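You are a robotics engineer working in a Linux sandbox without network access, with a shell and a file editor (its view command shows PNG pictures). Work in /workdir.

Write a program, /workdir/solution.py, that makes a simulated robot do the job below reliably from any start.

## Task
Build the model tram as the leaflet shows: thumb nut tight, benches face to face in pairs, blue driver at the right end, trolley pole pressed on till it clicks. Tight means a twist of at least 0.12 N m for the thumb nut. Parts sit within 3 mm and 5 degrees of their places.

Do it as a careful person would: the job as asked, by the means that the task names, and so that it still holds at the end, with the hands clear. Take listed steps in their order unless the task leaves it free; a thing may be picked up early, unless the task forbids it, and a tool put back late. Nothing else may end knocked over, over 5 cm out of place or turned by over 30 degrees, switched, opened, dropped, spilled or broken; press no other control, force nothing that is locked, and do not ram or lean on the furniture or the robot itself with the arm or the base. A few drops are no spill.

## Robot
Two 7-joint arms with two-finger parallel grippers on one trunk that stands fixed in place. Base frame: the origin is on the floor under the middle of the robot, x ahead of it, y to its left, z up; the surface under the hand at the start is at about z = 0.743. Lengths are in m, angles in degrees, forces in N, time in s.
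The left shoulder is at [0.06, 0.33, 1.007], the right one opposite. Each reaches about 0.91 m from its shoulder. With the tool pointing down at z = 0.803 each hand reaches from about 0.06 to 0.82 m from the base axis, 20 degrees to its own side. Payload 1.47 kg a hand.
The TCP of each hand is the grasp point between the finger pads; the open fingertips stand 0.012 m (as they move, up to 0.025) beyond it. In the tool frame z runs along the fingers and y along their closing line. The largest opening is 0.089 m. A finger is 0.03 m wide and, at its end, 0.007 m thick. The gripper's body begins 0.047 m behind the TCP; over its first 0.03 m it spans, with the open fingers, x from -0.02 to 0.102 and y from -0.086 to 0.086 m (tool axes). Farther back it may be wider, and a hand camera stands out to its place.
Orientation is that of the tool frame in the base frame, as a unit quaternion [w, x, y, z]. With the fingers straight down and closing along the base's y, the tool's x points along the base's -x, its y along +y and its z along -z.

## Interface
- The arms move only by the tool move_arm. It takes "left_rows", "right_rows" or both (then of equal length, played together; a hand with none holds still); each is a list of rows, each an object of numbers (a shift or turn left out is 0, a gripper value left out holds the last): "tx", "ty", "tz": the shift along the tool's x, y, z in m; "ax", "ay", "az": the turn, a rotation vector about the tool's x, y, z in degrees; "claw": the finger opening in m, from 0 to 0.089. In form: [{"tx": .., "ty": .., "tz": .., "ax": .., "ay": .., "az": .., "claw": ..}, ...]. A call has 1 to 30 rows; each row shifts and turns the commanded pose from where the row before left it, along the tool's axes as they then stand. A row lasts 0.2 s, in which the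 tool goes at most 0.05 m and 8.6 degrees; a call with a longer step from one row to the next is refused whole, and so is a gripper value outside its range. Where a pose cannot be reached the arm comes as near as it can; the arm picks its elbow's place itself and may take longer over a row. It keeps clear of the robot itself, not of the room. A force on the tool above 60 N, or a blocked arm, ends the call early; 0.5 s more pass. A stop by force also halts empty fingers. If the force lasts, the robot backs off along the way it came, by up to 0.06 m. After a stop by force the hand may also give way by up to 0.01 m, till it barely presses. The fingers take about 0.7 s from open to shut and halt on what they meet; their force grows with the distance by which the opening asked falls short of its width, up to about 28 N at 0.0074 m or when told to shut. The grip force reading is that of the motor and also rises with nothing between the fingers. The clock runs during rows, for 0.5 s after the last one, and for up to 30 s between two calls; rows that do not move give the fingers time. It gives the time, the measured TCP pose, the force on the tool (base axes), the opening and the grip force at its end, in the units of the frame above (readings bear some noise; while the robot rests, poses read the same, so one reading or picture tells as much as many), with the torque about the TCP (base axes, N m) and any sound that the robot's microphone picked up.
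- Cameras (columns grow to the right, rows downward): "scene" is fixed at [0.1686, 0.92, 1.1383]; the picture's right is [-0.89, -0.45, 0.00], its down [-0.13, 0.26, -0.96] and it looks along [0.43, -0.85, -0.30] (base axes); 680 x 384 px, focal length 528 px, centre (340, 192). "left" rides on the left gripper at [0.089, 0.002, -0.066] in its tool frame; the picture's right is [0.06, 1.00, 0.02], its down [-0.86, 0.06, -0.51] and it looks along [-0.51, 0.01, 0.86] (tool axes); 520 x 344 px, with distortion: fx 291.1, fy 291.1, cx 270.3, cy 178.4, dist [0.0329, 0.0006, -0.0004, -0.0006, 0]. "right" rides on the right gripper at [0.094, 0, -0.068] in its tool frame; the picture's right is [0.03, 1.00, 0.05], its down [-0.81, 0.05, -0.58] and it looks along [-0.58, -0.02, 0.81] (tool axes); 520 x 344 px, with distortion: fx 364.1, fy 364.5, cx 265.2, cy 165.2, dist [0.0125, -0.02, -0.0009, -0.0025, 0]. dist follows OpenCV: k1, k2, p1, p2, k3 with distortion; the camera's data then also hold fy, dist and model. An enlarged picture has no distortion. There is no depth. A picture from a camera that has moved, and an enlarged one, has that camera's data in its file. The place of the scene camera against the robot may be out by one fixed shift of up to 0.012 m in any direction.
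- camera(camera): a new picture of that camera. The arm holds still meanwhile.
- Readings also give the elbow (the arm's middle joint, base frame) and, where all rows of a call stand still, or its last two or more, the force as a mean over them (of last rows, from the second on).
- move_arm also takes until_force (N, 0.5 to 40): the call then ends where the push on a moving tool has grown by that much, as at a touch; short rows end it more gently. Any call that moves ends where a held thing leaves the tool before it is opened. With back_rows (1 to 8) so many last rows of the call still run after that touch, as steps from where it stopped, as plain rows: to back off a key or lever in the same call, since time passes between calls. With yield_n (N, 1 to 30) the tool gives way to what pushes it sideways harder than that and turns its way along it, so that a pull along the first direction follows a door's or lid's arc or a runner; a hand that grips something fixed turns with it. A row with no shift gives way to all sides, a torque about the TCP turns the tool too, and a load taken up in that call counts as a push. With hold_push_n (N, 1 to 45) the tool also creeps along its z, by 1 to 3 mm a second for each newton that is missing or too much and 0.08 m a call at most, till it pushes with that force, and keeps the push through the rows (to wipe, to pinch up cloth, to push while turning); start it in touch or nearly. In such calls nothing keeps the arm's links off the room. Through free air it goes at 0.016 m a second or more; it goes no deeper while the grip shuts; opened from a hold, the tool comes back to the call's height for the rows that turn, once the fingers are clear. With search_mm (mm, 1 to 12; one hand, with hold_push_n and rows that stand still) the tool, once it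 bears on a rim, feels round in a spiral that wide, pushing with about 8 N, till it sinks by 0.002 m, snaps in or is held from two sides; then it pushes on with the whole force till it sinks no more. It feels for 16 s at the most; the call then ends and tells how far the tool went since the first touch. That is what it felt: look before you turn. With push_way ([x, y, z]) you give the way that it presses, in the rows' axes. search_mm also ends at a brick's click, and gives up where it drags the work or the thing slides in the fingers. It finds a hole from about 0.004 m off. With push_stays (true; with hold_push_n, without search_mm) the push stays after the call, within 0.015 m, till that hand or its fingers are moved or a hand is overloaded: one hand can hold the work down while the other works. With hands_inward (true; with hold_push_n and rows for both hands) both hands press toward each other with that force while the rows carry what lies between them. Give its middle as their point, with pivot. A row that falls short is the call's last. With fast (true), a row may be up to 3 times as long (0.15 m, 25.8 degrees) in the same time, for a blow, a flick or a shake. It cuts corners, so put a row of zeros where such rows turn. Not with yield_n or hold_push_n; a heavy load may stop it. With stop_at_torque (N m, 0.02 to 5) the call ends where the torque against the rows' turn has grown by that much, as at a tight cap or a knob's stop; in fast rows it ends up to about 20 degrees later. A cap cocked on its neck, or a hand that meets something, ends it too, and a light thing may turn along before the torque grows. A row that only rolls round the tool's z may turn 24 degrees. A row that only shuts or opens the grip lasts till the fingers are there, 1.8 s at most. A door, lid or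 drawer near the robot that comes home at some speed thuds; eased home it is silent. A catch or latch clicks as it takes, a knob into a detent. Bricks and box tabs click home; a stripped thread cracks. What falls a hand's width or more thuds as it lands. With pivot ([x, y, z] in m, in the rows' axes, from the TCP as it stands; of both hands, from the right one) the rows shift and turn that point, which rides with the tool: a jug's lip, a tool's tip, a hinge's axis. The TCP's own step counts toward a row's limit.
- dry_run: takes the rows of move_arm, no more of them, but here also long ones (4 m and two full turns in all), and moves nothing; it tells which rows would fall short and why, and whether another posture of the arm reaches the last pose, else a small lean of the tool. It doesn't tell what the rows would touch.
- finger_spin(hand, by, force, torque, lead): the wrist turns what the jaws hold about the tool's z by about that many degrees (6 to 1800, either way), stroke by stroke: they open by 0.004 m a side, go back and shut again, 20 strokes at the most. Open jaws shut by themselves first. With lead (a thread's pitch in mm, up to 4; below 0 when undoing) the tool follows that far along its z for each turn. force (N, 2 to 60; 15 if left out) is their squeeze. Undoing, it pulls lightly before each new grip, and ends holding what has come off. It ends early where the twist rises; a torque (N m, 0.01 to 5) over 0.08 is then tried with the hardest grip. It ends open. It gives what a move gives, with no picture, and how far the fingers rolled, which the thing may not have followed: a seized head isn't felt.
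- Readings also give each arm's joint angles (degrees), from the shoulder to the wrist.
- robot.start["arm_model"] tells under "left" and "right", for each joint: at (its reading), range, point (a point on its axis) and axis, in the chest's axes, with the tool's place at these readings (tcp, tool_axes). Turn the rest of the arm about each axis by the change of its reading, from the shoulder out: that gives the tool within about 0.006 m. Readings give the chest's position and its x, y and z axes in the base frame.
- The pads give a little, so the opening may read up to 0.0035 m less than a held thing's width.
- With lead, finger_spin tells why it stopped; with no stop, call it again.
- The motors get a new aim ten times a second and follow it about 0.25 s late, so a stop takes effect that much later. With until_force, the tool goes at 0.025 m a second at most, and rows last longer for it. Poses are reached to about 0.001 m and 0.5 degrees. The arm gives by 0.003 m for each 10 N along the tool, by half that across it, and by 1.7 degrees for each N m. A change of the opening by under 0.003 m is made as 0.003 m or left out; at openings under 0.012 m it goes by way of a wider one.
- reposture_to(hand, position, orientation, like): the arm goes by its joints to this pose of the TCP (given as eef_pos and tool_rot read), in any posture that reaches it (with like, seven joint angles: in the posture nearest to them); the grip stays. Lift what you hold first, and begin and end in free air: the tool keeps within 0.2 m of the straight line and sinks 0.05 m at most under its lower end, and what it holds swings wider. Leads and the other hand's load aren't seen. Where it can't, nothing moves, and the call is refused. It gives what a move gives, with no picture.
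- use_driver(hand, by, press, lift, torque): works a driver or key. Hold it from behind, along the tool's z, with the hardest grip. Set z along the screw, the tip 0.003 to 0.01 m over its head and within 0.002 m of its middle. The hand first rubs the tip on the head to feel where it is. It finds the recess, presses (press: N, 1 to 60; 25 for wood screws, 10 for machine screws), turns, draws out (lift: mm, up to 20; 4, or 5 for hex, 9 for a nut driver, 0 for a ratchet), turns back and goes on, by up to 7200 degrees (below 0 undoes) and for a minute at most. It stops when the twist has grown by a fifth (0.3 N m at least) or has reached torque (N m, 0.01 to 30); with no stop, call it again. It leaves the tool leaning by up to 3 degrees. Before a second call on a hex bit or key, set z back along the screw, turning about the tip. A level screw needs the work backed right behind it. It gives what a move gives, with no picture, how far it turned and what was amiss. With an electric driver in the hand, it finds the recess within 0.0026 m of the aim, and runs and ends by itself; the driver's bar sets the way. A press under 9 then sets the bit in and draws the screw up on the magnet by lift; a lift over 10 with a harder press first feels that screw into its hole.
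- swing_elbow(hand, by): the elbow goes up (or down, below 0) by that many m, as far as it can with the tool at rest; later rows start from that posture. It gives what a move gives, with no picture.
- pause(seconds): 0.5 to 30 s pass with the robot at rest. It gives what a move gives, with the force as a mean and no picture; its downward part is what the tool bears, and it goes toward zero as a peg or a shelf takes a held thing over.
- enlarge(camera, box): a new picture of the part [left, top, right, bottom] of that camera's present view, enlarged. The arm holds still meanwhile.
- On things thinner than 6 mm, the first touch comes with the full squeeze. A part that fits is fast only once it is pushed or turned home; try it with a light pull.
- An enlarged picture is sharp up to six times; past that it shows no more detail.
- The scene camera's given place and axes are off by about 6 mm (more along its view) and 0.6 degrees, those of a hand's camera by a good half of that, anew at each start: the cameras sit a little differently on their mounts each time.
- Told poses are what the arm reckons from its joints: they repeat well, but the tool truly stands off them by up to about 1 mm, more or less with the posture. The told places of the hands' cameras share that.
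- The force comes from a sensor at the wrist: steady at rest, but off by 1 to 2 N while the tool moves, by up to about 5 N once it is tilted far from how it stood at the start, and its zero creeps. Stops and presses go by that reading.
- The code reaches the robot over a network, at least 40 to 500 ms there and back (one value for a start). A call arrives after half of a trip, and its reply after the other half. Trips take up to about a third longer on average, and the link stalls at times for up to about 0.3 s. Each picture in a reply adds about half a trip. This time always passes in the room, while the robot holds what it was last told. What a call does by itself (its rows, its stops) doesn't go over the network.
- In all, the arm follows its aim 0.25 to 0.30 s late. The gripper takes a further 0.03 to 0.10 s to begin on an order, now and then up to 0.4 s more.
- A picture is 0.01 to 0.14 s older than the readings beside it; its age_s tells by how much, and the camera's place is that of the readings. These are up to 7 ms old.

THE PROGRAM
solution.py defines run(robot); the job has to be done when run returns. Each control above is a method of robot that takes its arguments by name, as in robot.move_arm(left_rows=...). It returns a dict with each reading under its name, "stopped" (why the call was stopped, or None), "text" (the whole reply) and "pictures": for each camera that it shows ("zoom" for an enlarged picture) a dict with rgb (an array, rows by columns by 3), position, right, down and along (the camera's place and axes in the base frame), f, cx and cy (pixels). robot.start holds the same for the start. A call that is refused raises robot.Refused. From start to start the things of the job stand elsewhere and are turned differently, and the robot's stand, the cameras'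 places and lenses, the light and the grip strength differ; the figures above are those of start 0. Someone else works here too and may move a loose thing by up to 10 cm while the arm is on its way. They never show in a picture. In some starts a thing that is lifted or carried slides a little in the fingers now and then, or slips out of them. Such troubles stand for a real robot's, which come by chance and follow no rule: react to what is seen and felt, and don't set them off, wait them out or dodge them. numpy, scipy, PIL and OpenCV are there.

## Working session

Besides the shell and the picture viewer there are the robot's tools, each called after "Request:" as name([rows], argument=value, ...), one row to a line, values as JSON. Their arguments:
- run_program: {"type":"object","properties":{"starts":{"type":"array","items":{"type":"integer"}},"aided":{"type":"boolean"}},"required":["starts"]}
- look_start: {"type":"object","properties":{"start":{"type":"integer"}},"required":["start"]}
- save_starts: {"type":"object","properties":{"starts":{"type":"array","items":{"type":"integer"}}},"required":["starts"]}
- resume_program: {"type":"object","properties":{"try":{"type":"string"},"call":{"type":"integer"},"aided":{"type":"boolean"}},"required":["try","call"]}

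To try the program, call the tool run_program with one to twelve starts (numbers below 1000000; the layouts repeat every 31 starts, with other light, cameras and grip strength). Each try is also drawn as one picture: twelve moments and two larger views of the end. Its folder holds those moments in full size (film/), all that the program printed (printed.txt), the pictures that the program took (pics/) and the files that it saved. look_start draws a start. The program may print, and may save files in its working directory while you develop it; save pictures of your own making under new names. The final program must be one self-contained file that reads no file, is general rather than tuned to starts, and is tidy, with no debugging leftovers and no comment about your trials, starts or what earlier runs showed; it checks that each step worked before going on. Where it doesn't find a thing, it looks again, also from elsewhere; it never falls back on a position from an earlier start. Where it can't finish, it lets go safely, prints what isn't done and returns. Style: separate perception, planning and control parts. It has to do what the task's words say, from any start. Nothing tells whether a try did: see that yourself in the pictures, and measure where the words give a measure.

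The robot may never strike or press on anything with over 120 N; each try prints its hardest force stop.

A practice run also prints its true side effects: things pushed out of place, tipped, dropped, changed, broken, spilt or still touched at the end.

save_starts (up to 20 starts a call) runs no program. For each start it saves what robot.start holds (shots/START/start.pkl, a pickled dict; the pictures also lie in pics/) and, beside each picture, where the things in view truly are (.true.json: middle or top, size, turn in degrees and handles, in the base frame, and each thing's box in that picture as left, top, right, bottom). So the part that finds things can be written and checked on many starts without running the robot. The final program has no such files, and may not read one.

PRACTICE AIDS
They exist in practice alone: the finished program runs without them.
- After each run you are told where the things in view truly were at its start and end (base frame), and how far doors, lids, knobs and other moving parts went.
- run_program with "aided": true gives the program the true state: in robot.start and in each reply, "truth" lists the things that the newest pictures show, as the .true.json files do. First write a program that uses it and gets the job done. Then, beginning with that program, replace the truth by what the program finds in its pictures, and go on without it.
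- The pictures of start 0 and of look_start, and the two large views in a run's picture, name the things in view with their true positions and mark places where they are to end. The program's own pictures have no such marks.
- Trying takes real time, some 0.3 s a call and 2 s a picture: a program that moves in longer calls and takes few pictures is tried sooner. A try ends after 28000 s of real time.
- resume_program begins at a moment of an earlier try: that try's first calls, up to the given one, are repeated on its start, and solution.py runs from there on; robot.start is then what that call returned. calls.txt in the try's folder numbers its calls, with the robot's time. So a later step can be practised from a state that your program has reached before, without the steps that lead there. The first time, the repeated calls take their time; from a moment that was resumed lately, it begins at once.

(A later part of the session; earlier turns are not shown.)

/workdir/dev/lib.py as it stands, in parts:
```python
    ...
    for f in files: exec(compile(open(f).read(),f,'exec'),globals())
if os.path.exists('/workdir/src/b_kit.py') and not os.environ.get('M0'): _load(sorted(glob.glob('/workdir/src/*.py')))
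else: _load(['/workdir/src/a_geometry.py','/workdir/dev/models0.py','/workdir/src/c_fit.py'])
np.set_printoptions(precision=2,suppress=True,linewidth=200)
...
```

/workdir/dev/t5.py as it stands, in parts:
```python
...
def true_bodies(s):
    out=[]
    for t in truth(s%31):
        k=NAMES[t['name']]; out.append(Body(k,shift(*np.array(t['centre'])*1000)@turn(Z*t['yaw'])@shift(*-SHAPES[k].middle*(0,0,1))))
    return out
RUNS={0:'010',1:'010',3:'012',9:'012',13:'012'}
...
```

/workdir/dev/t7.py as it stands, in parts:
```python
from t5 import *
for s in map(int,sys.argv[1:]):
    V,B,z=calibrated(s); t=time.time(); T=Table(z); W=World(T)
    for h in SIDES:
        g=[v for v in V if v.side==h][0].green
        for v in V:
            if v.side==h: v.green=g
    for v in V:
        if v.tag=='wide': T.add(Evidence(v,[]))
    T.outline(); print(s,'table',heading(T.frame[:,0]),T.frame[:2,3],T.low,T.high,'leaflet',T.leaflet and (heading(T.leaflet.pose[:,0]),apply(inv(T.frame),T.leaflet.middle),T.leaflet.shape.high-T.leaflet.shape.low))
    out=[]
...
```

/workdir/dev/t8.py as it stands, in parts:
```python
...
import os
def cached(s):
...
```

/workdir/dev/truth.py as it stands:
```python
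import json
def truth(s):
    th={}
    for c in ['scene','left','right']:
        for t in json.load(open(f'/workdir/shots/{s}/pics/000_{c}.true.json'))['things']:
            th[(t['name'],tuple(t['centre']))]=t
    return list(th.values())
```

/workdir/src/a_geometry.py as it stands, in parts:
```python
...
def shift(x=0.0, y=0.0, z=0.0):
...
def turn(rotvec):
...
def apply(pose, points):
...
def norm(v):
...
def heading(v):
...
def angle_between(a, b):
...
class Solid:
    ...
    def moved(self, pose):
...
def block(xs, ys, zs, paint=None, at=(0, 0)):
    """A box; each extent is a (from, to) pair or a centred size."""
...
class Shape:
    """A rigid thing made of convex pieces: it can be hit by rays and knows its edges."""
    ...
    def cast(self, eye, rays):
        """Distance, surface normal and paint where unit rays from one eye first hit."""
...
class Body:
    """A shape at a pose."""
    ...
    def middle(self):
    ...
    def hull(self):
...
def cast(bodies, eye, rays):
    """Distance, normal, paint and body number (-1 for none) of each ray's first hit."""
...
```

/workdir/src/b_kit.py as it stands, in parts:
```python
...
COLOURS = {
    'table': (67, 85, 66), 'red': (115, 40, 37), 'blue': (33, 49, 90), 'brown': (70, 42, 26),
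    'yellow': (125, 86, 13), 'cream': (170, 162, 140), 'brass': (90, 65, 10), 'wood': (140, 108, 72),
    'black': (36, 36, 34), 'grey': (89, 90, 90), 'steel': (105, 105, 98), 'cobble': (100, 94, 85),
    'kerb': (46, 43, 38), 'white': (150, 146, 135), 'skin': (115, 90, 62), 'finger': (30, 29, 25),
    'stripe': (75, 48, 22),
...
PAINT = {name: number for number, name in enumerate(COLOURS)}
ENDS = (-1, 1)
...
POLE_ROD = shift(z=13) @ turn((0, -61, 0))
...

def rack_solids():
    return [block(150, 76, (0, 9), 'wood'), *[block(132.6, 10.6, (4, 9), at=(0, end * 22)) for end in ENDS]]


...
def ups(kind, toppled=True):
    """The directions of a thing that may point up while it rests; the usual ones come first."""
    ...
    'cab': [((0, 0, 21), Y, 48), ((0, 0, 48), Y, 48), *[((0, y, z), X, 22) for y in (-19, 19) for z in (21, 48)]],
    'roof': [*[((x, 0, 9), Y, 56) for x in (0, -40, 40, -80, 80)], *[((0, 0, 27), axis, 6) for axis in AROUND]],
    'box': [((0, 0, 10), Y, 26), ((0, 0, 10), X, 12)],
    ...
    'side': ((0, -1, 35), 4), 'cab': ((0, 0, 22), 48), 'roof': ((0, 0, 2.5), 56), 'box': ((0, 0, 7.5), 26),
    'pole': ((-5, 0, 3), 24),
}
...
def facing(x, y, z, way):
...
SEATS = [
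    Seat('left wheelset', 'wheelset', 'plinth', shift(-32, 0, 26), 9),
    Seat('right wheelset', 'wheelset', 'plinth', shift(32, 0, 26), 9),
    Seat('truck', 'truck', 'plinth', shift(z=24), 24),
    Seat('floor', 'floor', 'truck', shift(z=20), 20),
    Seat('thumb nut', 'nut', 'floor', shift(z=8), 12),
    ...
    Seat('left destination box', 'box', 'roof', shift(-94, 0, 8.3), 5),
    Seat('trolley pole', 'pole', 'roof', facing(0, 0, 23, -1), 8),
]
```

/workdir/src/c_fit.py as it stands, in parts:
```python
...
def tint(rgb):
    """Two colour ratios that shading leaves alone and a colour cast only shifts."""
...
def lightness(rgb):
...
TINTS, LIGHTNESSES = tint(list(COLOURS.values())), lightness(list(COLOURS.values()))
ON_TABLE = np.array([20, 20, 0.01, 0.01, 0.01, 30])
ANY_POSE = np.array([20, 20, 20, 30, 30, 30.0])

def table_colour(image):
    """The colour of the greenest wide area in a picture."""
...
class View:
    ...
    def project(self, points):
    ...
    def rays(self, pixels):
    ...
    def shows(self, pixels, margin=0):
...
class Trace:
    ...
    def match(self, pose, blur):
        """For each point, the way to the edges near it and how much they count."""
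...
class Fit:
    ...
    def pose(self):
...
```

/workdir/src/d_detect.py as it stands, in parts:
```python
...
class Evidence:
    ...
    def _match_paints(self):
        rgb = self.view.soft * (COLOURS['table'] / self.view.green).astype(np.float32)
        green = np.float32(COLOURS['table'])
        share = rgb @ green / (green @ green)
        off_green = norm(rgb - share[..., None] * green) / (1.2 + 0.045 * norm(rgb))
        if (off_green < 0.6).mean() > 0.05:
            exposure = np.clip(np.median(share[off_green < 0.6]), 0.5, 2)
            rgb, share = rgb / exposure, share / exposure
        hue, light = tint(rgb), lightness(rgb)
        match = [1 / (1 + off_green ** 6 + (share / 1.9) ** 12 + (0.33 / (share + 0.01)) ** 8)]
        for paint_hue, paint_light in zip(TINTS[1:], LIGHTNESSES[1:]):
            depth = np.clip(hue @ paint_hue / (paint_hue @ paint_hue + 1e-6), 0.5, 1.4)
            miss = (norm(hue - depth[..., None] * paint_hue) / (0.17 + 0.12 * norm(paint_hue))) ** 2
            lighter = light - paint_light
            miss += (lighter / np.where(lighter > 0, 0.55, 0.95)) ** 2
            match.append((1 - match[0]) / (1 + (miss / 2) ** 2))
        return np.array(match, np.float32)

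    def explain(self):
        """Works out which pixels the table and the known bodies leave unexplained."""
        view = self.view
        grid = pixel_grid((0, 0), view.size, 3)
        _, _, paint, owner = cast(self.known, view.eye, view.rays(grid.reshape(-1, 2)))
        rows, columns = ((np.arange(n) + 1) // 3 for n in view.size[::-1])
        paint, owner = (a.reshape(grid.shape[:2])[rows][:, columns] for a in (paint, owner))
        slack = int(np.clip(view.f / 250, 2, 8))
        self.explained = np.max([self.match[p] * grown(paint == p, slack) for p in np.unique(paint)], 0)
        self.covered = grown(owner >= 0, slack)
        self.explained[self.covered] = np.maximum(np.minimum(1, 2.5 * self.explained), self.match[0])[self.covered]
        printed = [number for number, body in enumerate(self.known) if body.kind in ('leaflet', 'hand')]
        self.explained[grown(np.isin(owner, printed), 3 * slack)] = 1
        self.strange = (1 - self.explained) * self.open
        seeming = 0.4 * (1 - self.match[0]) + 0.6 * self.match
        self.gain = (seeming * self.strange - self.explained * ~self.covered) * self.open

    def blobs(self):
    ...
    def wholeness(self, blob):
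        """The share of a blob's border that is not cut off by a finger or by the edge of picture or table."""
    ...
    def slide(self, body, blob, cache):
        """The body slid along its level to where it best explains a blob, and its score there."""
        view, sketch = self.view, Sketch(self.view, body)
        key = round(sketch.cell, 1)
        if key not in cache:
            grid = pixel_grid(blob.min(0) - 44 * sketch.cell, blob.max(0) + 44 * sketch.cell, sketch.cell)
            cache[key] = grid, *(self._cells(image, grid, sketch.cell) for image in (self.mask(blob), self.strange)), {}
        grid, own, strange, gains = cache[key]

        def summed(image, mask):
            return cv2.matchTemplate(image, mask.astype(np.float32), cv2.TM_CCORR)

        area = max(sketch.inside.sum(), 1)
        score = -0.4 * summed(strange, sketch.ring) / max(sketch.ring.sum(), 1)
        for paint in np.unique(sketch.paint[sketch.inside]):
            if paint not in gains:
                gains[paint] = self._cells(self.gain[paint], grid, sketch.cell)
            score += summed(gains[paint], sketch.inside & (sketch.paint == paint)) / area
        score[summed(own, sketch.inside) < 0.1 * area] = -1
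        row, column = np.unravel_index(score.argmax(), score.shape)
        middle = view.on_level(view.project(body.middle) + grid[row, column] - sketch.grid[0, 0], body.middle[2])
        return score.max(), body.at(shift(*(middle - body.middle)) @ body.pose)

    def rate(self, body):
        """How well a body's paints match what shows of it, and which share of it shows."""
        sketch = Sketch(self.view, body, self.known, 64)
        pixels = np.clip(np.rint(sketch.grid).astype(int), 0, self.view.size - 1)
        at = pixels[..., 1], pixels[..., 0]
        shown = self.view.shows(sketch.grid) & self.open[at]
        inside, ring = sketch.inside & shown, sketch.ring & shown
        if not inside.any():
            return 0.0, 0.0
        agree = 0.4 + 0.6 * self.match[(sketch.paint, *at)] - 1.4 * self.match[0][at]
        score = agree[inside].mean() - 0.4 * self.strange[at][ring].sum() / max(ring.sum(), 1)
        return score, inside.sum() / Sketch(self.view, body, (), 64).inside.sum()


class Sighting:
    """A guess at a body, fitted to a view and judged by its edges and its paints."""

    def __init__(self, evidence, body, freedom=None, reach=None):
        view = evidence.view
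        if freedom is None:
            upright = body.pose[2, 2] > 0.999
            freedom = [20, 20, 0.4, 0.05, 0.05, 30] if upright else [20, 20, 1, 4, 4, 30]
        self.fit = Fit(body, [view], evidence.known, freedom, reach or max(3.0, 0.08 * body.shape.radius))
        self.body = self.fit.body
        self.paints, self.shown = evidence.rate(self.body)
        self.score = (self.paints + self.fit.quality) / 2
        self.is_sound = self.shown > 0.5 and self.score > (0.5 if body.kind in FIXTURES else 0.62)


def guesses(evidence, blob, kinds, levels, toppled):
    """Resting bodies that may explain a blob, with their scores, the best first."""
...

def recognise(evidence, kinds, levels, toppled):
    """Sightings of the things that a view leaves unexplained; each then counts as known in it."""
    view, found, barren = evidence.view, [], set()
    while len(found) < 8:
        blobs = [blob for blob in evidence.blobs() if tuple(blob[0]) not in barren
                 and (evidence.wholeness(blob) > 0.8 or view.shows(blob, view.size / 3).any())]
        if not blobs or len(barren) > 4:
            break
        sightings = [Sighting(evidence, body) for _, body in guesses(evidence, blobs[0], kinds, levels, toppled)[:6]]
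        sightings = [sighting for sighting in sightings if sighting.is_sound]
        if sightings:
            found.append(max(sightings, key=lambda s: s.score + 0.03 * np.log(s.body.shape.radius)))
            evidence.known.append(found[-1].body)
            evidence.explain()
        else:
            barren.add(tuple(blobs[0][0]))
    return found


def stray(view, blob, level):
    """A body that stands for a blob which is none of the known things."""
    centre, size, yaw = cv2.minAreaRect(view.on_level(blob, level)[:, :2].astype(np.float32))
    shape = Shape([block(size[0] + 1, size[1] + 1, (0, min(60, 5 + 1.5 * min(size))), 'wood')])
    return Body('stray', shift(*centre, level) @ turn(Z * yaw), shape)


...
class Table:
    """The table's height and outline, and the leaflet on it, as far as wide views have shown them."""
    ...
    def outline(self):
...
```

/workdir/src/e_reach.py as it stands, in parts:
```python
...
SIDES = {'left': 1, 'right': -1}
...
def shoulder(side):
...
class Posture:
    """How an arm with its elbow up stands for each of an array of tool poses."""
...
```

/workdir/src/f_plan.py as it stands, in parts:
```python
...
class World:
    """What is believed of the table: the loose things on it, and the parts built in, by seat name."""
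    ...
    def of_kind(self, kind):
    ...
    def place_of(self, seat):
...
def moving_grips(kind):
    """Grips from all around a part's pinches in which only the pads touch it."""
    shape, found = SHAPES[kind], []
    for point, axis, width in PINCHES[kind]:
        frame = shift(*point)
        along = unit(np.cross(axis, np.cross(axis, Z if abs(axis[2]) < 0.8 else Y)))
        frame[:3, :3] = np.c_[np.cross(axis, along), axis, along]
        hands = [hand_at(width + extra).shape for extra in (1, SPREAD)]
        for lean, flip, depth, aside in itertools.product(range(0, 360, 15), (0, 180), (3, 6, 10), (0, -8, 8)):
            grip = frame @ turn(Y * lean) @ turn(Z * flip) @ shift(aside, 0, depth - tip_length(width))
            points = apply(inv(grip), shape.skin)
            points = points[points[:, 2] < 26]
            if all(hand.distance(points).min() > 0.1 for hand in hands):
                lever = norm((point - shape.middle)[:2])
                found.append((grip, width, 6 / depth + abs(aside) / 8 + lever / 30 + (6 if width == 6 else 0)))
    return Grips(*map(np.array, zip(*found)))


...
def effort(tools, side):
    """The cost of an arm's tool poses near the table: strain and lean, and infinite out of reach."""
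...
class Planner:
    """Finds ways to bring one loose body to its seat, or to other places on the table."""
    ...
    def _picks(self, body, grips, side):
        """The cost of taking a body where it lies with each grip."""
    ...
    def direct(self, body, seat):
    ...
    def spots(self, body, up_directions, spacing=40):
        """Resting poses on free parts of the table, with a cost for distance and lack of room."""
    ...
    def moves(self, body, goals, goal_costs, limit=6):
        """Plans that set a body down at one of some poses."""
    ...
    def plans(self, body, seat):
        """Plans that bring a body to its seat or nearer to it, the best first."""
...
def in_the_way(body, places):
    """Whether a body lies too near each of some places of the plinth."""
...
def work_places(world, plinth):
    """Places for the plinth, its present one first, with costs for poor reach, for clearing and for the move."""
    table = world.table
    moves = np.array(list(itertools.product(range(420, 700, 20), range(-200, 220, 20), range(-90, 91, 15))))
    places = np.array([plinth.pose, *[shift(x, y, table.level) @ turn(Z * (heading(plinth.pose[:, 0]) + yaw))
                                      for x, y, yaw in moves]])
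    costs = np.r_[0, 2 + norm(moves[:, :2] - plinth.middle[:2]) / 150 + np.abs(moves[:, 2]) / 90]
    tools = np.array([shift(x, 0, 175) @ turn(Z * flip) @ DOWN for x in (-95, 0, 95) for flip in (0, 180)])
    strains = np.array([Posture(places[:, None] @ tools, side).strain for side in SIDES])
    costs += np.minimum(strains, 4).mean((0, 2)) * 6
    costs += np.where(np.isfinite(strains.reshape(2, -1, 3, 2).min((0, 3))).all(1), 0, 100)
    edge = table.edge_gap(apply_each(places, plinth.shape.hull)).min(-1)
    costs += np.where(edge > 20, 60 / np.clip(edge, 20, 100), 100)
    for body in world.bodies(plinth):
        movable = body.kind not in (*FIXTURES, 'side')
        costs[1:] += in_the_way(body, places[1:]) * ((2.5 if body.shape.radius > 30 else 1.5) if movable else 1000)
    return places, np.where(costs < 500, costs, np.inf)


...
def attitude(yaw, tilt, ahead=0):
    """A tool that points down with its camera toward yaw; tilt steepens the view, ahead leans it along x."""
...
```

View /workdir/dev/v/a.png

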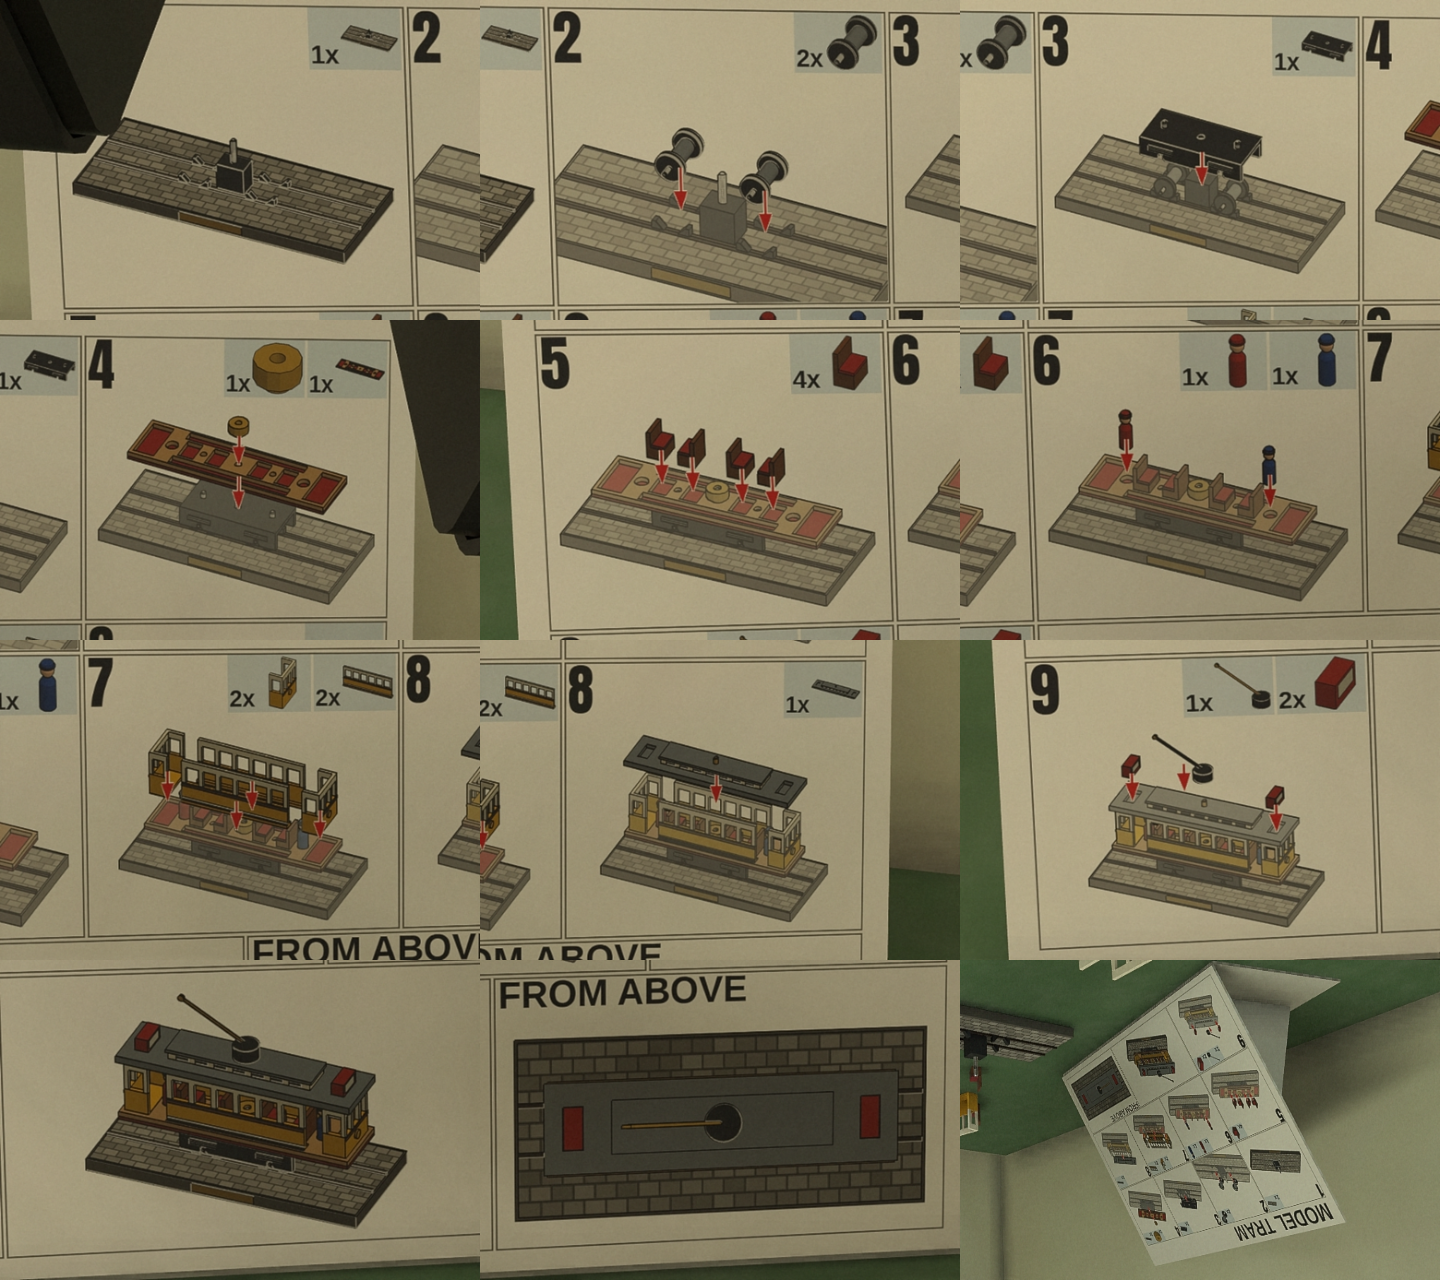

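```bash
cd /workdir && python3 - <<'EOF'
import re
def sub(path,a,b,n=1):
    s=open(path).read(); assert s.count(a)>=1,(path,a); open(path,'w').write(s.replace(a,b))
sub('src/b_kit.py',"facing(0, 0, 23, -1), 8)","shift(z=23), 8)")
sub('src/b_kit.py',"'pole': ((-5, 0, 3), 24)","'pole': ((5, 0, 3), 24)")
p='src/d_detect.py'
sub(p,"""        rgb = self.view.soft * (COLOURS['table'] / self.view.green).astype(np.float32)
""","""        rgb = cv2.GaussianBlur(self.view.soft, (0, 0), min(1.5, self.view.f / 1200))
        rgb *= (COLOURS['table'] / self.view.green).astype(np.float32)
""")
sub(p,"""        for paint_hue, paint_light in zip(TINTS[1:], LIGHTNESSES[1:]):
""","""        lit_table = match[0] / (1 + (0.55 / (share + 0.01)) ** 10)
        for paint_hue, paint_light in zip(TINTS[1:], LIGHTNESSES[1:]):
""")
sub(p,"match.append((1 - match[0]) / (1 + (miss / 2) ** 2))","match.append((1 - lit_table) / (1 + (miss / 2) ** 2))")
sub(p,"""        self.gain = (seeming * self.strange - self.explained * ~self.covered) * self.open
""","""        self.gain = (seeming * self.strange + (1.4 * self.match - 1) * self.explained * ~self.covered) * self.open
""")
sub(p,'''    def rate(self, body):
        """How well a body's paints match what shows of it, and which share of it shows."""
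''','''    def rate(self, body):
        """How well a body's paints match what shows of it, and which share of it shows."""
''')
sub(p,"""        agree = 0.4 + 0.6 * self.match[(sketch.paint, *at)] - 1.4 * self.match[0][at]
""","""        match = self.match[(sketch.paint, *at)]
        agree = 0.4 + 0.6 * match - 1.4 * self.match[0][at] * (1 - match)
""")
sub(p,"""        score[summed(own, sketch.inside) < 0.1 * area] = -1
""","""        covered = summed(own, sketch.inside)
        score = np.where(covered < 0.1 * area, -1, score + 0.4 * covered / max(own.sum(), 1))
""")
sub(p,'''class Sighting:
    """A guess at a body, fitted to a view and judged by its edges and its paints."""
''','''def coverage(view, body, blob):
    """The share of a blob that lies within a body's outline."""
    mask = np.zeros(view.size[::-1], np.uint8)
    cv2.fillConvexPoly(mask, cv2.convexHull(view.project(body.hull).clip(-5000, 5000).astype(np.int32)), 1)
    return mask[blob[:, 1], blob[:, 0]].mean()


class Sighting:
    """A guess at a body, fitted to a view and judged by its edges and its paints."""
''')
a=open(p).read(); i=a.index('def recognise'); j=a.index('def stray')
a=a[:i]+'''def identify(evidence, blob, kinds, levels, toppled):
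    """Sightings of the thing that best explains a blob, and of what stands in it."""
    def merit(sighting):
        return sighting.score + 0.25 * min(0.8, coverage(evidence.view, sighting.body, blob))

    sightings = [Sighting(evidence, body) for _, body in guesses(evidence, blob, kinds, levels, toppled)[:6]]
    best = max((sighting for sighting in sightings if sighting.is_sound), key=merit, default=None)
    if best and best.body.kind in ('tray', 'peg'):
        sizes = [Shape([solid.moved(np.diag([scale, scale, 1, 1])) for solid in best.body.shape.solids])
                 for scale in (0.88, 0.94, 1, 1.06, 1.12)]
        best = max((Sighting(evidence, Body(best.body.kind, best.body.pose, shape), reach=7) for shape in sizes), key=merit)
    if not best or merit(best) < 0.8:
        return []
    found = [best]
    for slot in RACK_SLOTS if best.body.kind == 'rack' else ():
        inmates = [Sighting(evidence, Body('side', best.body.pose @ slot @ turn(Z * way)), SEATED, 2) for way in (0, 180)]
        found.append(max(inmates, key=lambda sighting: sighting.score))
    return [sighting for sighting in found if sighting.is_sound]


def recognise(evidence, kinds, levels, toppled):
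    """Sightings of the things that a view leaves unexplained; each then counts as known in it."""
    view, found, barren = evidence.view, [], set()
    while len(found) < 8 and len(barren) < 5:
        blobs = [blob for blob in evidence.blobs() if tuple(blob[0]) not in barren
                 and (evidence.wholeness(blob) > 0.9 or view.shows(blob, view.size / 3).any())]
        if not blobs:
            break
        sightings = identify(evidence, blobs[0], kinds, levels, toppled)
        barren |= set() if sightings else {tuple(blobs[0][0])}
        found += sightings
        evidence.known += [sighting.body for sighting in sightings]
        evidence.explain()
    return found


'''+a[j:]
open(p,'w').write(a)
sub('src/b_kit.py',"""def rack_solids():
    return [block(150, 76, (0, 9), 'wood'), *[block(132.6, 10.6, (4, 9), at=(0, end * 22)) for end in ENDS]]
""","""RACK_SLOTS = [shift(0, end * 22, 4) for end in ENDS]


def rack_solids():
    return [block(150, 76, (0, 9), 'wood'), *[block(132.6, 10.6, (0, 5)).moved(slot) for slot in RACK_SLOTS]]
""")
sub('src/c_fit.py',"ANY_POSE =","SEATED = np.array([1, 1, 1, 1, 1, 1.0])\nANY_POSE =")
EOF
cat > dev/ed.py <<'EOF'
def sub(path,a,b):
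    path='/workdir/src/'+path if '/' not in path else path
    s=open(path).read(); assert s.count(a)==1,(path,s.count(a),a); open(path,'w').write(s.replace(a,b))
def between(path,a,b,new):
    path='/workdir/src/'+path if '/' not in path else path
    s=open(path).read(); i=s.index(a); j=s.index(b,i) if b else len(s); open(path,'w').write(s[:i]+new+s[j:])
EOF
cd dev && sed -i 's/from t5 import \*/from t8 import */; s/V,B,z=calibrated(s)/V,B,z=cached(s)/' t7.py && python3 -c "
from lib import *
print(apply(POLE_ROD,Z*70))" && (python3 t7.py 0 1 3 & python3 t7.py 9 13; wait) | grep -v table
python3 -c "
import cv2,numpy as np
cv2.imwrite('/workdir/dev/v/a.png',np.hstack([cv2.resize(cv2.imread(f'/workdir/runs/007_start4/box_{i}.png'),None,fx=.5,fy=.5) for i in range(5)]))"
```

```text
[-61.22   0.    46.94]
33 s box 0.89, roof 0.87 2.0, tray 0.79, wheelset 0.78 1.3, bench 0.89 1.1/1, truck 0.96 0.8, rack 0.67, side 0.91 1.5/0, side 0.89 1.8/-180, plinth 0.87 2.6, bench 0.90 1.3/1, floor 0.95 1.0, cab 0.86 3.1/-0, bench 0.81 2.5/-0, wheelset 0.83 2.9, cab 0.85 5.0/1, box 0.84, bench 0.82 0.8/0, nut 0.80, peg 0.75, pole 0.78, passenger 0.89 1.2, driver 0.92 0.8
  missing {}
29 s tray 0.84, bench 0.81 0.5/-0, wheelset 0.76 1.2, roof 0.90 1.4, truck 0.85 1.1, rack 0.85, side 0.74 0.9/0, side 0.65 0.8/0, plinth 0.85 2.3, floor 0.86 0.5, driver 0.90 0.9, peg 0.78, wheelset 0.83 0.9, nut 0.78, passenger 0.90 1.1, pole 0.82, box 0.76, bench 0.84 1.3/-0, bench 0.84 1.6/-0, cab 0.86 0.6/-0, cab 0.88 0.5/-0, box 0.74, bench 0.83 1.3/0
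  missing {}
30 s bench 0.86 1.3/1, tray 0.89, side 0.79 2.0/-0, rack 0.79, side 0.79 1.8/-0, roof 0.88 1.9, wheelset 0.83 1.2, truck 0.95 1.3, floor 0.93 1.3, plinth 0.89 1.8, passenger 0.94 1.5, nut 0.83, bench 0.83 1.6/-1, box 0.87, cab 0.89 0.7/0, bench 0.83 1.2/-1, peg 0.71, pole 0.75, box 0.91, driver 0.91 0.7, bench 0.83 0.1/-1, cab 0.89 0.7/-0, wheelset 0.80 0.8
  missing {}
30 s wheelset 0.68 0.4, tray 0.78, roof 0.86 1.7, tray 0.89, side 0.82 1.3/-0, rack 0.84, side 0.76 1.1/-0, box 0.95, truck 0.91 0.5, wheelset 0.70 0.7, cab 0.94 0.9/-1, bench 0.79 0.9/-1, bench 0.82 1.0/-0, pole 0.85, peg 0.90, nut 0.83, cab 0.86 0.4/0, driver 0.92 0.7, bench 0.81 1.3/-0, passenger 0.91 0.7, bench 0.79 0.8/-0, plinth 0.90 1.3, floor 0.94 1.2
  missing {'tray': -1, 'box': 1}
24 s tray 0.88, box 0.86, box 0.89, rack 0.70, side 0.71 1.3/1, side 0.63 2.6/-180, roof 0.92 1.6, wheelset 0.87 1.6, truck 0.88 0.9, floor 0.96 0.5, nut 0.90, plinth 0.87 1.0, passenger 0.67 0.4, pole 0.81, passenger 0.66 0.4, passenger 0.66 0.4, passenger 0.71 0.5, passenger 0.72 0.6, bench 0.79 0.2/-1, peg 0.93, bench 0.78 1.3/-0, wheelset 0.79 0.9, bench 0.74 0.6/-0, cab 0.87 1.0/-0, cab 0.88 1.0/0, bench 0.74 0.6/-2, driver 0.79 0.8
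  missing {'passenger': -4}
```

View /workdir/dev/v/a.png

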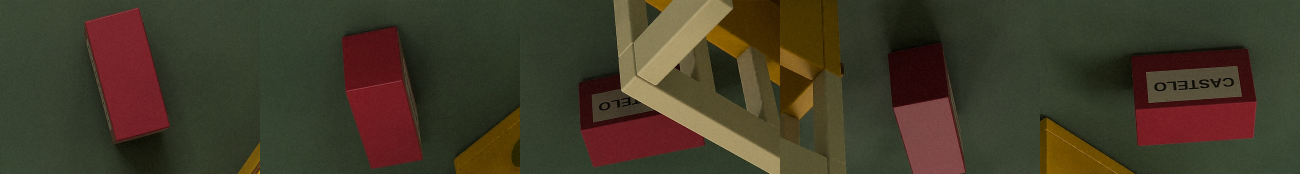

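```bash
cd /workdir/dev && cat > t9.py <<'EOF'
from t8 import *
import collections
for s in RUNS:
    V,B,z=cached(s); S=collections.defaultdict(list)
    for v in V:
        if v.tag=='wide': continue
        im=v.soft*np.array(COLOURS['table'])/v.green; im*=norm(v.green)/norm(table_colour(v.soft))
        px=np.stack(np.meshgrid(np.arange(0,520,3),np.arange(0,v.size[1],3)),-1); d,n,p,o=cast(B+v.fingers,v.eye,v.rays(px.reshape(-1,2))); p=p.reshape(px.shape[:2]); o=o.reshape(p.shape)
        for j,b in enumerate(B):
          for k in ('red','blue','yellow','brown','wood'):
            m=cv2.erode(((p==PAINT[k])&(o==j)).astype('u1'),np.ones((3,3),'u1'))>0
            if m.sum()>3: x=im[::3,::3][m]; S[k,b.kind].append(np.r_[np.median(tint(x),0),np.median(lightness(x))])
    print(s,V[0].green,*[f'{k[0]}/{k[1]} {np.median(v,0)}' for k,v in sorted(S.items())],sep='\n   ')
for k in ('red','blue','yellow','brown','wood','brass'): print(k,TINTS[PAINT[k]],LIGHTNESSES[PAINT[k]])
EOF
python3 t9.py
```

```text
0
   [ 88.28 106.47  65.14]
   blue/driver [-0.33 -0.6   3.73]
   brown/bench [0.29 0.43 3.72]
   red/bench [0.88 0.33 4.1 ]
   red/floor [0.64 0.4  4.26]
   red/passenger [0.83 0.58 3.89]
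   wood/floor [0.17 0.34 4.79]
   yellow/cab [0.33 1.13 4.19]
   yellow/side [0.29 1.54 4.42]
1
   [77.33 89.47 70.97]
   blue/driver [-0.36 -0.43  3.7 ]
   brown/bench [0.19 0.53 3.58]
   red/bench [0.65 0.55 4.19]
   red/floor [0.62 0.53 4.25]
   red/passenger [0.78 0.57 3.72]
   wood/floor [0.14 0.5  4.81]
   yellow/cab [0.23 1.05 4.08]
   yellow/side [0.28 1.14 4.51]
3
   [52.07 67.06 46.96]
   blue/driver [-0.22 -0.7   4.53]
   brown/bench [0.46 0.51 4.15]
   red/bench [1.04 0.32 4.31]
   red/floor [0.78 0.57 4.27]
   red/passenger [1.05 1.39 4.12]
   wood/floor [0.22 0.47 4.86]
   yellow/cab [0.32 1.19 4.07]
   yellow/side [0.33 1.79 4.46]
9
   [70.65 81.34 63.72]
   blue/driver [-0.22 -0.59  4.24]
   brown/bench [0.36 0.56 3.98]
   red/bench [0.86 0.59 4.25]
   red/floor [0.93 0.27 4.34]
   red/passenger [0.97 0.75 4.22]
   wood/floor [0.35 0.44 4.86]
   yellow/cab [0.33 2.21 4.38]
   yellow/side [0.35 1.18 4.4 ]
13
   [71.27 82.19 55.97]
   blue/driver [-0.37 -0.71  4.31]
   brown/bench [0.44 0.64 4.01]
   red/bench [1.   0.51 4.22]
   red/floor [0.74 0.39 4.24]
   red/passenger [0.82 0.49 4.17]
   wood/floor [0.26 0.42 4.79]
   yellow/cab [0.42 1.12 4.26]
   yellow/side [0.39 1.   4.45]
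red [0.92 0.52] 4.304065
blue [-0.32 -0.69] 4.2096553
yellow [0.34 1.6 ] 4.438722
brown [0.43 0.58] 4.0253515
wood [0.24 0.48] 4.7593207
brass [0.29 1.47] 4.1743875
```

```bash
cd /workdir/dev && python3 - <<'EOF'
from ed import *
sub('d_detect.py',"miss = (norm(hue - depth[..., None] * paint_hue) / (0.17 + 0.12 * norm(paint_hue))) ** 2",
 "miss = norm((hue - depth[..., None] * paint_hue) / (0.17 + np.array([0.12, 0.33]) * norm(paint_hue))) ** 2")
EOF
cat > t10.py <<'EOF'
# planner over all layouts (truth only: no nut, pole, fixtures)
from t5 import *
def fake_world(s):
    B=true_bodies(s); z=[b for b in B if b.kind=='floor'][0].pose[2,3]
    T=Table(z); T.frame=shift(min(b.hull[:,0].min() for b in B)-30); T.low=np.array([0,min(-640,min(b.hull[:,1].min() for b in B)-70)]); T.high=np.array([760,max(640,max(b.hull[:,1].max() for b in B)+70)])
    for b in B: b.pose[2,3]=z-b.shape.low[2]+(4 if b.kind=='side' else 0)
    W=World(T); W.loose=B; S=W.of_kind('side'); P=S[0].pose.copy(); P[:3,3]=(S[0].pose[:3,3]+S[1].pose[:3,3])/2-4*Z; B.append(Body('rack',P))
    return W
if __name__=='__main__':
  for s in map(int,sys.argv[1:]):
    t=time.time(); W=fake_world(s); pl=W.of_kind('plinth')[0]; out=[]
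    places,costs=work_places(W,pl); k=costs.argmin()
    out.append(f'plinth {pl.middle[:2].round()} c{costs[0]:.1f}')
    if k:
        way=[b for b in W.loose if b is not pl and in_the_way(b,places[k:k+1])[0]]
        out.append(f'-> {places[k][:2,3]} c{costs[k]:.1f} clear {[b.kind for b in way]}')
        W.reserved=[Body('stray',places[k],Shape([block(300,150,(0,5),'wood')]))]
        for b in way:
            P=Planner(W,b); m=P.moves(b,*P.spots(b,ups(b.kind,False)))
            if m: b.pose=m[0].goal
            else: out.append('CANNOT CLEAR')
        m=Planner(W,pl).moves(pl,places[k:k+1],np.zeros(1)); out.append(f'move {m[0].cost:.1f}' if m else 'NO MOVE'); pl.pose=places[k]; W.reserved=[]
    W.loose.remove(pl); W.model['plinth']=pl
    for seat in SEATS:
        txt=''
        for it in range(3):
            ps=[p for b in W.of_kind(seat.kind) for p in Planner(W,b).direct(b,seat)] or [p for b in W.of_kind(seat.kind) for p in itertools.islice(Planner(W,b).plans(b,seat),1)]
            if not ps:
                if W.of_kind(seat.kind): txt+='NONE'
                break
            p=min(ps,key=lambda p:p.cost); txt+=p.side[0].upper()+f'{p.cost:.0f}'
            if p.to_seat or p.onward: W.loose.remove(p.body); txt+='H' if p.onward else ''; break
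            txt+=f'(lean{angle_between((p.body.pose@p.grip)[:3,2],-Z):.0f})>'; p.body.pose=p.goal
        if '>' in txt or 'NONE' in txt or 'H' in txt: out.append(seat.kind+':'+txt)
        W.model[seat.name]=Body(seat.kind,W.place_of(seat))
    print(s,f'{time.time()-t:.0f}s',' '.join(out),flush=True)
EOF
export OMP_NUM_THREADS=1; (timeout 550 python3 t10.py $(seq 0 2 30) > /tmp/a.txt 2>&1 & timeout 550 python3 t10.py $(seq 1 2 30) > /tmp/b.txt 2>&1; wait); cat /tmp/a.txt /tmp/b.txt
```

```text
0 6s plinth [716. -49.] c117.8 -> [580.  20.] c7.5 clear ['floor'] move 2.2 bench:R8(lean15)>R0 bench:NONE cab:R10(lean30)>R0 roof:L13(lean15)>L0
2 3s plinth [646.  52.] c114.1 -> [600.  20.] c6.2 clear ['bench'] move 0.6
4 2s plinth [609.  -2.] c4.8 -> [580.   0.] c3.1 clear [] move 0.6
6 7s plinth [671.  17.] c116.6 -> [580. -20.] c4.0 clear [] move 0.6 wheelset:R6(lean0)>R0 wheelset:R7(lean0)>R0
8 2s plinth [ 590. -205.] c10.5 -> [520. -80.] c4.5 clear [] move 0.6
10 3s plinth [666. 202.] c119.2 -> [480. 120.] c8.2 clear ['floor'] move 0.6 truck:L11(lean30)>L0 bench:R6(lean0)>R0
12 3s plinth [686.  79.] c114.6 -> [520.  80.] c8.3 clear ['floor'] move 0.6 truck:L8(lean15)>L0 roof:L8(lean0)>L0
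14 5s plinth [531.  93.] c3.6 -> [560.  40.] c3.4 clear [] move 0.6 cab:R7(lean15)>R0 cab:R8(lean15)>R0 roof:L8(lean0)>L0
16 2s plinth [647. 106.] c117.2 -> [600.  40.] c5.1 clear [] move 0.6 roof:L15(lean15)>L0
18 4s plinth [721. -12.] c120.6 -> [580. -40.] c9.9 clear ['truck', 'floor'] move 2.6 wheelset:R11(lean15)>R0 bench:R6(lean0)>R0 cab:R14(lean45)>R0
20 6s plinth [673.  34.] c13.6 -> [600.  40.] c6.2 clear ['passenger'] move 0.6 bench:R6(lean0)>R0 bench:R6(lean0)>R0
22 3s plinth [611.  -7.] c5.4 -> [600. -20.] c4.5 clear [] move 0.6 wheelset:R6(lean0)>R0 roof:L17(lean15)>L0
24 5s plinth [692.  45.] c14.2 -> [620.  40.] c9.8 clear ['cab'] move 0.6 wheelset:R6(lean0)>R0 truck:L10(lean15)>L0 bench:L6(lean0)>L0 roof:L13(lean15)>L0
26 3s plinth [619. -70.] c5.6 wheelset:R6(lean0)>R0 cab:R7(lean15)>R0
28 5s plinth [678. 186.] c12.6 -> [ 500. -100.] c6.8 clear ['wheelset'] move 0.6 bench:R7(lean0)>R0 cab:R8(lean15)>R0 roof:L16(lean15)>L0
30 3s plinth [704.   3.] c120.7 -> [580.  20.] c6.2 clear ['floor'] move 2.6 bench:R6(lean0)>R0
1 5s plinth [ 738. -174.] c118.1 -> [560.   0.] c10.3 clear ['truck', 'floor'] move 0.7 roof:L12(lean15)>L0
3 5s plinth [716.  36.] c120.6 -> [600. -20.] c6.3 clear ['passenger'] move 2.6
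5 3s plinth [622. 175.] c10.8 -> [500.  80.] c8.0 clear ['bench'] move 0.6 bench:R11(lean30)>R0
7 2s plinth [623. -21.] c4.8 bench:R7(lean0)>R0
9 7s plinth [675.  28.] c117.4 -> [580. -20.] c9.3 clear ['bench', 'bench', 'cab'] move 0.6 bench:L11(lean30)>L0 cab:R10(lean30)>R0 roof:L8(lean0)>L0
11 5s plinth [ 661. -146.] c10.9 -> [500. -60.] c9.4 clear ['truck', 'floor'] move 0.6 wheelset:R6(lean0)>R0 bench:R9(lean15)>R0
13 7s plinth [598. -14.] c8.9 -> [560. -40.] c5.4 clear ['driver'] move 0.6 wheelset:R6(lean0)>R0 cab:R6(lean0)>R0
15 2s plinth [ 602. -201.] c12.1 -> [560. -40.] c4.8 clear [] move 0.6 roof:L10(lean0)>L0
17 3s plinth [605. 105.] c6.5 -> [560.  20.] c3.3 clear [] move 0.6 bench:L7(lean0)>R0 roof:L9(lean0)>L0
19 5s plinth [715. 104.] c117.8 -> [540.  80.] c6.9 clear ['floor'] move 0.6 wheelset:L6(lean0)>L0 roof:L9(lean0)>L0
21 4s plinth [680. -65.] c115.5 -> [580.  20.] c9.6 clear ['truck', 'floor'] move 0.6 wheelset:L6(lean0)>L0 roof:L10(lean0)>L0
23 3s plinth [642.   7.] c7.9 -> [580.   0.] c4.1 clear [] move 0.6 bench:R6(lean0)>R0 roof:L9(lean0)>L0
25 3s plinth [662.  74.] c10.6 -> [560.  20.] c5.8 clear ['bench'] move 0.6
27 5s plinth [677.  89.] c116.6 -> [540.  60.] c8.0 clear ['floor', 'bench'] move 0.6 wheelset:L7(lean0)>L0 bench:L6(lean0)>L0 roof:L12(lean15)>L0
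29 3s plinth [736.   1.] c117.8 -> [580.  40.] c10.1 clear ['truck', 'floor'] move 2.6 cab:R8(lean15)>R0 roof:NONE
```

```bash
cd /workdir/dev && cat > t11.py <<'EOF'
from t10 import *
for s,kind in ((0,'bench'),(29,'roof'),(22,'roof')):
    W=fake_world(s)
    for b in W.of_kind(kind):
        P=Planner(W,b); g=moving_grips(kind)
        for side in SIDES:
            e=effort(b.pose@g.poses,side); c=P._picks(b,g,side)
            print(s,kind,b.middle.round(),round(heading(b.pose[:,0])),side,round(norm((b.middle-shoulder(side))[:2])),len(e),np.isfinite(e).sum(),np.isfinite(c).sum(),c.min().round(1))
EOF
python3 t11.py
```

```text
0 bench [ 804. -204.  757.] -159 left 916 864 0 0 inf
0 bench [ 804. -204.  757.] -159 right 755 864 59 23 2.1
0 bench [669. 502. 757.] -87 left 633 864 216 51 0.7
0 bench [669. 502. 757.] -87 right 1031 864 0 0 inf
0 bench [ 899. -374.  757.] -150 left 1095 864 0 0 inf
0 bench [ 899. -374.  757.] -150 right 840 864 36 0 inf
0 bench [ 454. -384.  757.] -178 left 815 864 45 3 6.0
0 bench [ 454. -384.  757.] -178 right 398 864 252 68 0.7
29 roof [921. 293. 752.] 85 left 862 1475 0 0 inf
29 roof [921. 293. 752.] 85 right 1063 1475 0 0 inf
22 roof [769.  89. 758.] -95 left 749 1475 18 17 9.0
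22 roof [769.  89. 758.] -95 right 824 1475 55 1 11.9
```

```bash
cd /workdir/dev && python3 - <<'EOF'
from ed import *
sub('b_kit.py',"((0, 0, 27), axis, 6)","((0, 0, 28.3), axis, 6)")
sub('f_plan.py',"""        for lean, flip, depth, aside in itertools.product(range(0, 360, 15), (0, 180), (3, 6, 10), (0, -8, 8)):
""","""        asides = (0, -8, 8, -12.5, 12.5) if width < 10 else (0, -8, 8)
        for lean, flip, depth, aside in itertools.product(range(0, 360, 15), (0, 180), (3, 6, 10), asides):
""")
sub('f_plan.py',"np.r_[0, 2 + norm","np.r_[0, 3 + norm")
sub('f_plan.py',".mean((0, 2)) * 6",".mean((0, 2)) * 4")
EOF
python3 t11.py | grep roof; python3 -c "
from lib import *
for lean in (0,15,30,45,60,68):
    r=np.arange(600,950,2.); P=np.array([shift(60+x,330,765+20*np.cos(np.radians(lean)))@attitude(90,0,lean) for x in r]); print(lean,r[np.isfinite(Posture(P,'left').strain)].max()+22*np.sin(np.radians(lean)))
"; tail -12 ../runs/011_start1/calls.txt; cat x1.py
```

```text
29 roof [921. 293. 752.] 85 left 862 1989 28 16 13.9
29 roof [921. 293. 752.] 85 right 1063 1989 0 0 inf
22 roof [769.  89. 758.] -95 left 749 1989 128 105 9.0
22 roof [769.  89. 758.] -95 right 824 1989 99 31 11.0
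0 722.0
15 789.6940189922555
30 845.0
45 881.5563491861041
60 889.0525588832577
68 888.3980448004693
101 242.3 s move_arm
102 243.6 s swing_elbow
103 244.0 s dry_run
104 248.2 s move_arm
105 248.6 s dry_run
106 253.1 s move_arm
107 253.4 s dry_run
108 259.7 s move_arm
109 260.0 s dry_run
110 263.7 s move_arm
111 264.1 s dry_run
112 270.3 s move_arm
def run(robot):
    a=Arm(robot,'left'); log=open('log.txt','w'); rng=np.random.default_rng(0)
    last={}
    old=a._read
    def rd(r): old(r); last.update(r)
    a._read=rd
    def swivel():
        P=Posture(a.pose,'left'); w=unit(P.wrist-shoulder('left')); e=np.array(last['left_elbow'])*1000-shoulder('left'); h=unit(np.cross(Z,w))
        return np.degrees(np.arctan2(e@h,e@np.cross(w,h)))
    b=Arm(robot,'right'); b.follow(sweep(b.aim,shift(450,-380,950)@DOWN,'right')[1:])
    def go(T,tag,fix):
        path=sweep(a.aim,T,'left')[1:]; ok=a.can_follow(path); err=''
        try: a.follow(path)
        except Setback as e: err=[l for l in a.text.splitlines() if 'reach' in l or 'stop' in l]
        P=Posture(T,'left')
        print(tag,T[:3,3].round(),lean_and_yaw(T,'left').round(),np.round([P.stretch,P.bend,P.roll]),np.round(last['left_joint angles']).astype(int),'sw',round(swivel()),'' if ok else 'DRY',err,file=log,flush=True)
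        if fix and abs(swivel())>20:
            a._read(robot.swing_elbow(hand='left',by=0.3)); print('   fix',np.round(last['left_joint angles']).astype(int),round(swivel()),gap(a.pose,a.aim).round(1),file=log)
    for k in range(26):
        while True:
            p=np.array([rng.uniform(350,800),rng.uniform(100,560),850]); r=norm((p-shoulder('left'))[:2])
            if k%4==3: p=np.array([820,rng.uniform(350,500),850]); r=760
            T=shift(*p)@turn(Z*rng.uniform(0,360))@turn(Y*(rng.choice([-30,30]) if r>700 or k%4==1 else 0))@DOWN
            if np.isfinite(Posture(T,'left').strain): break
        go(T,'pick',k>=13)
        go(shift(560,rng.uniform(-95,95),890)@turn(Z*rng.choice([-90,90]))@DOWN,'plac',k>=13)
```

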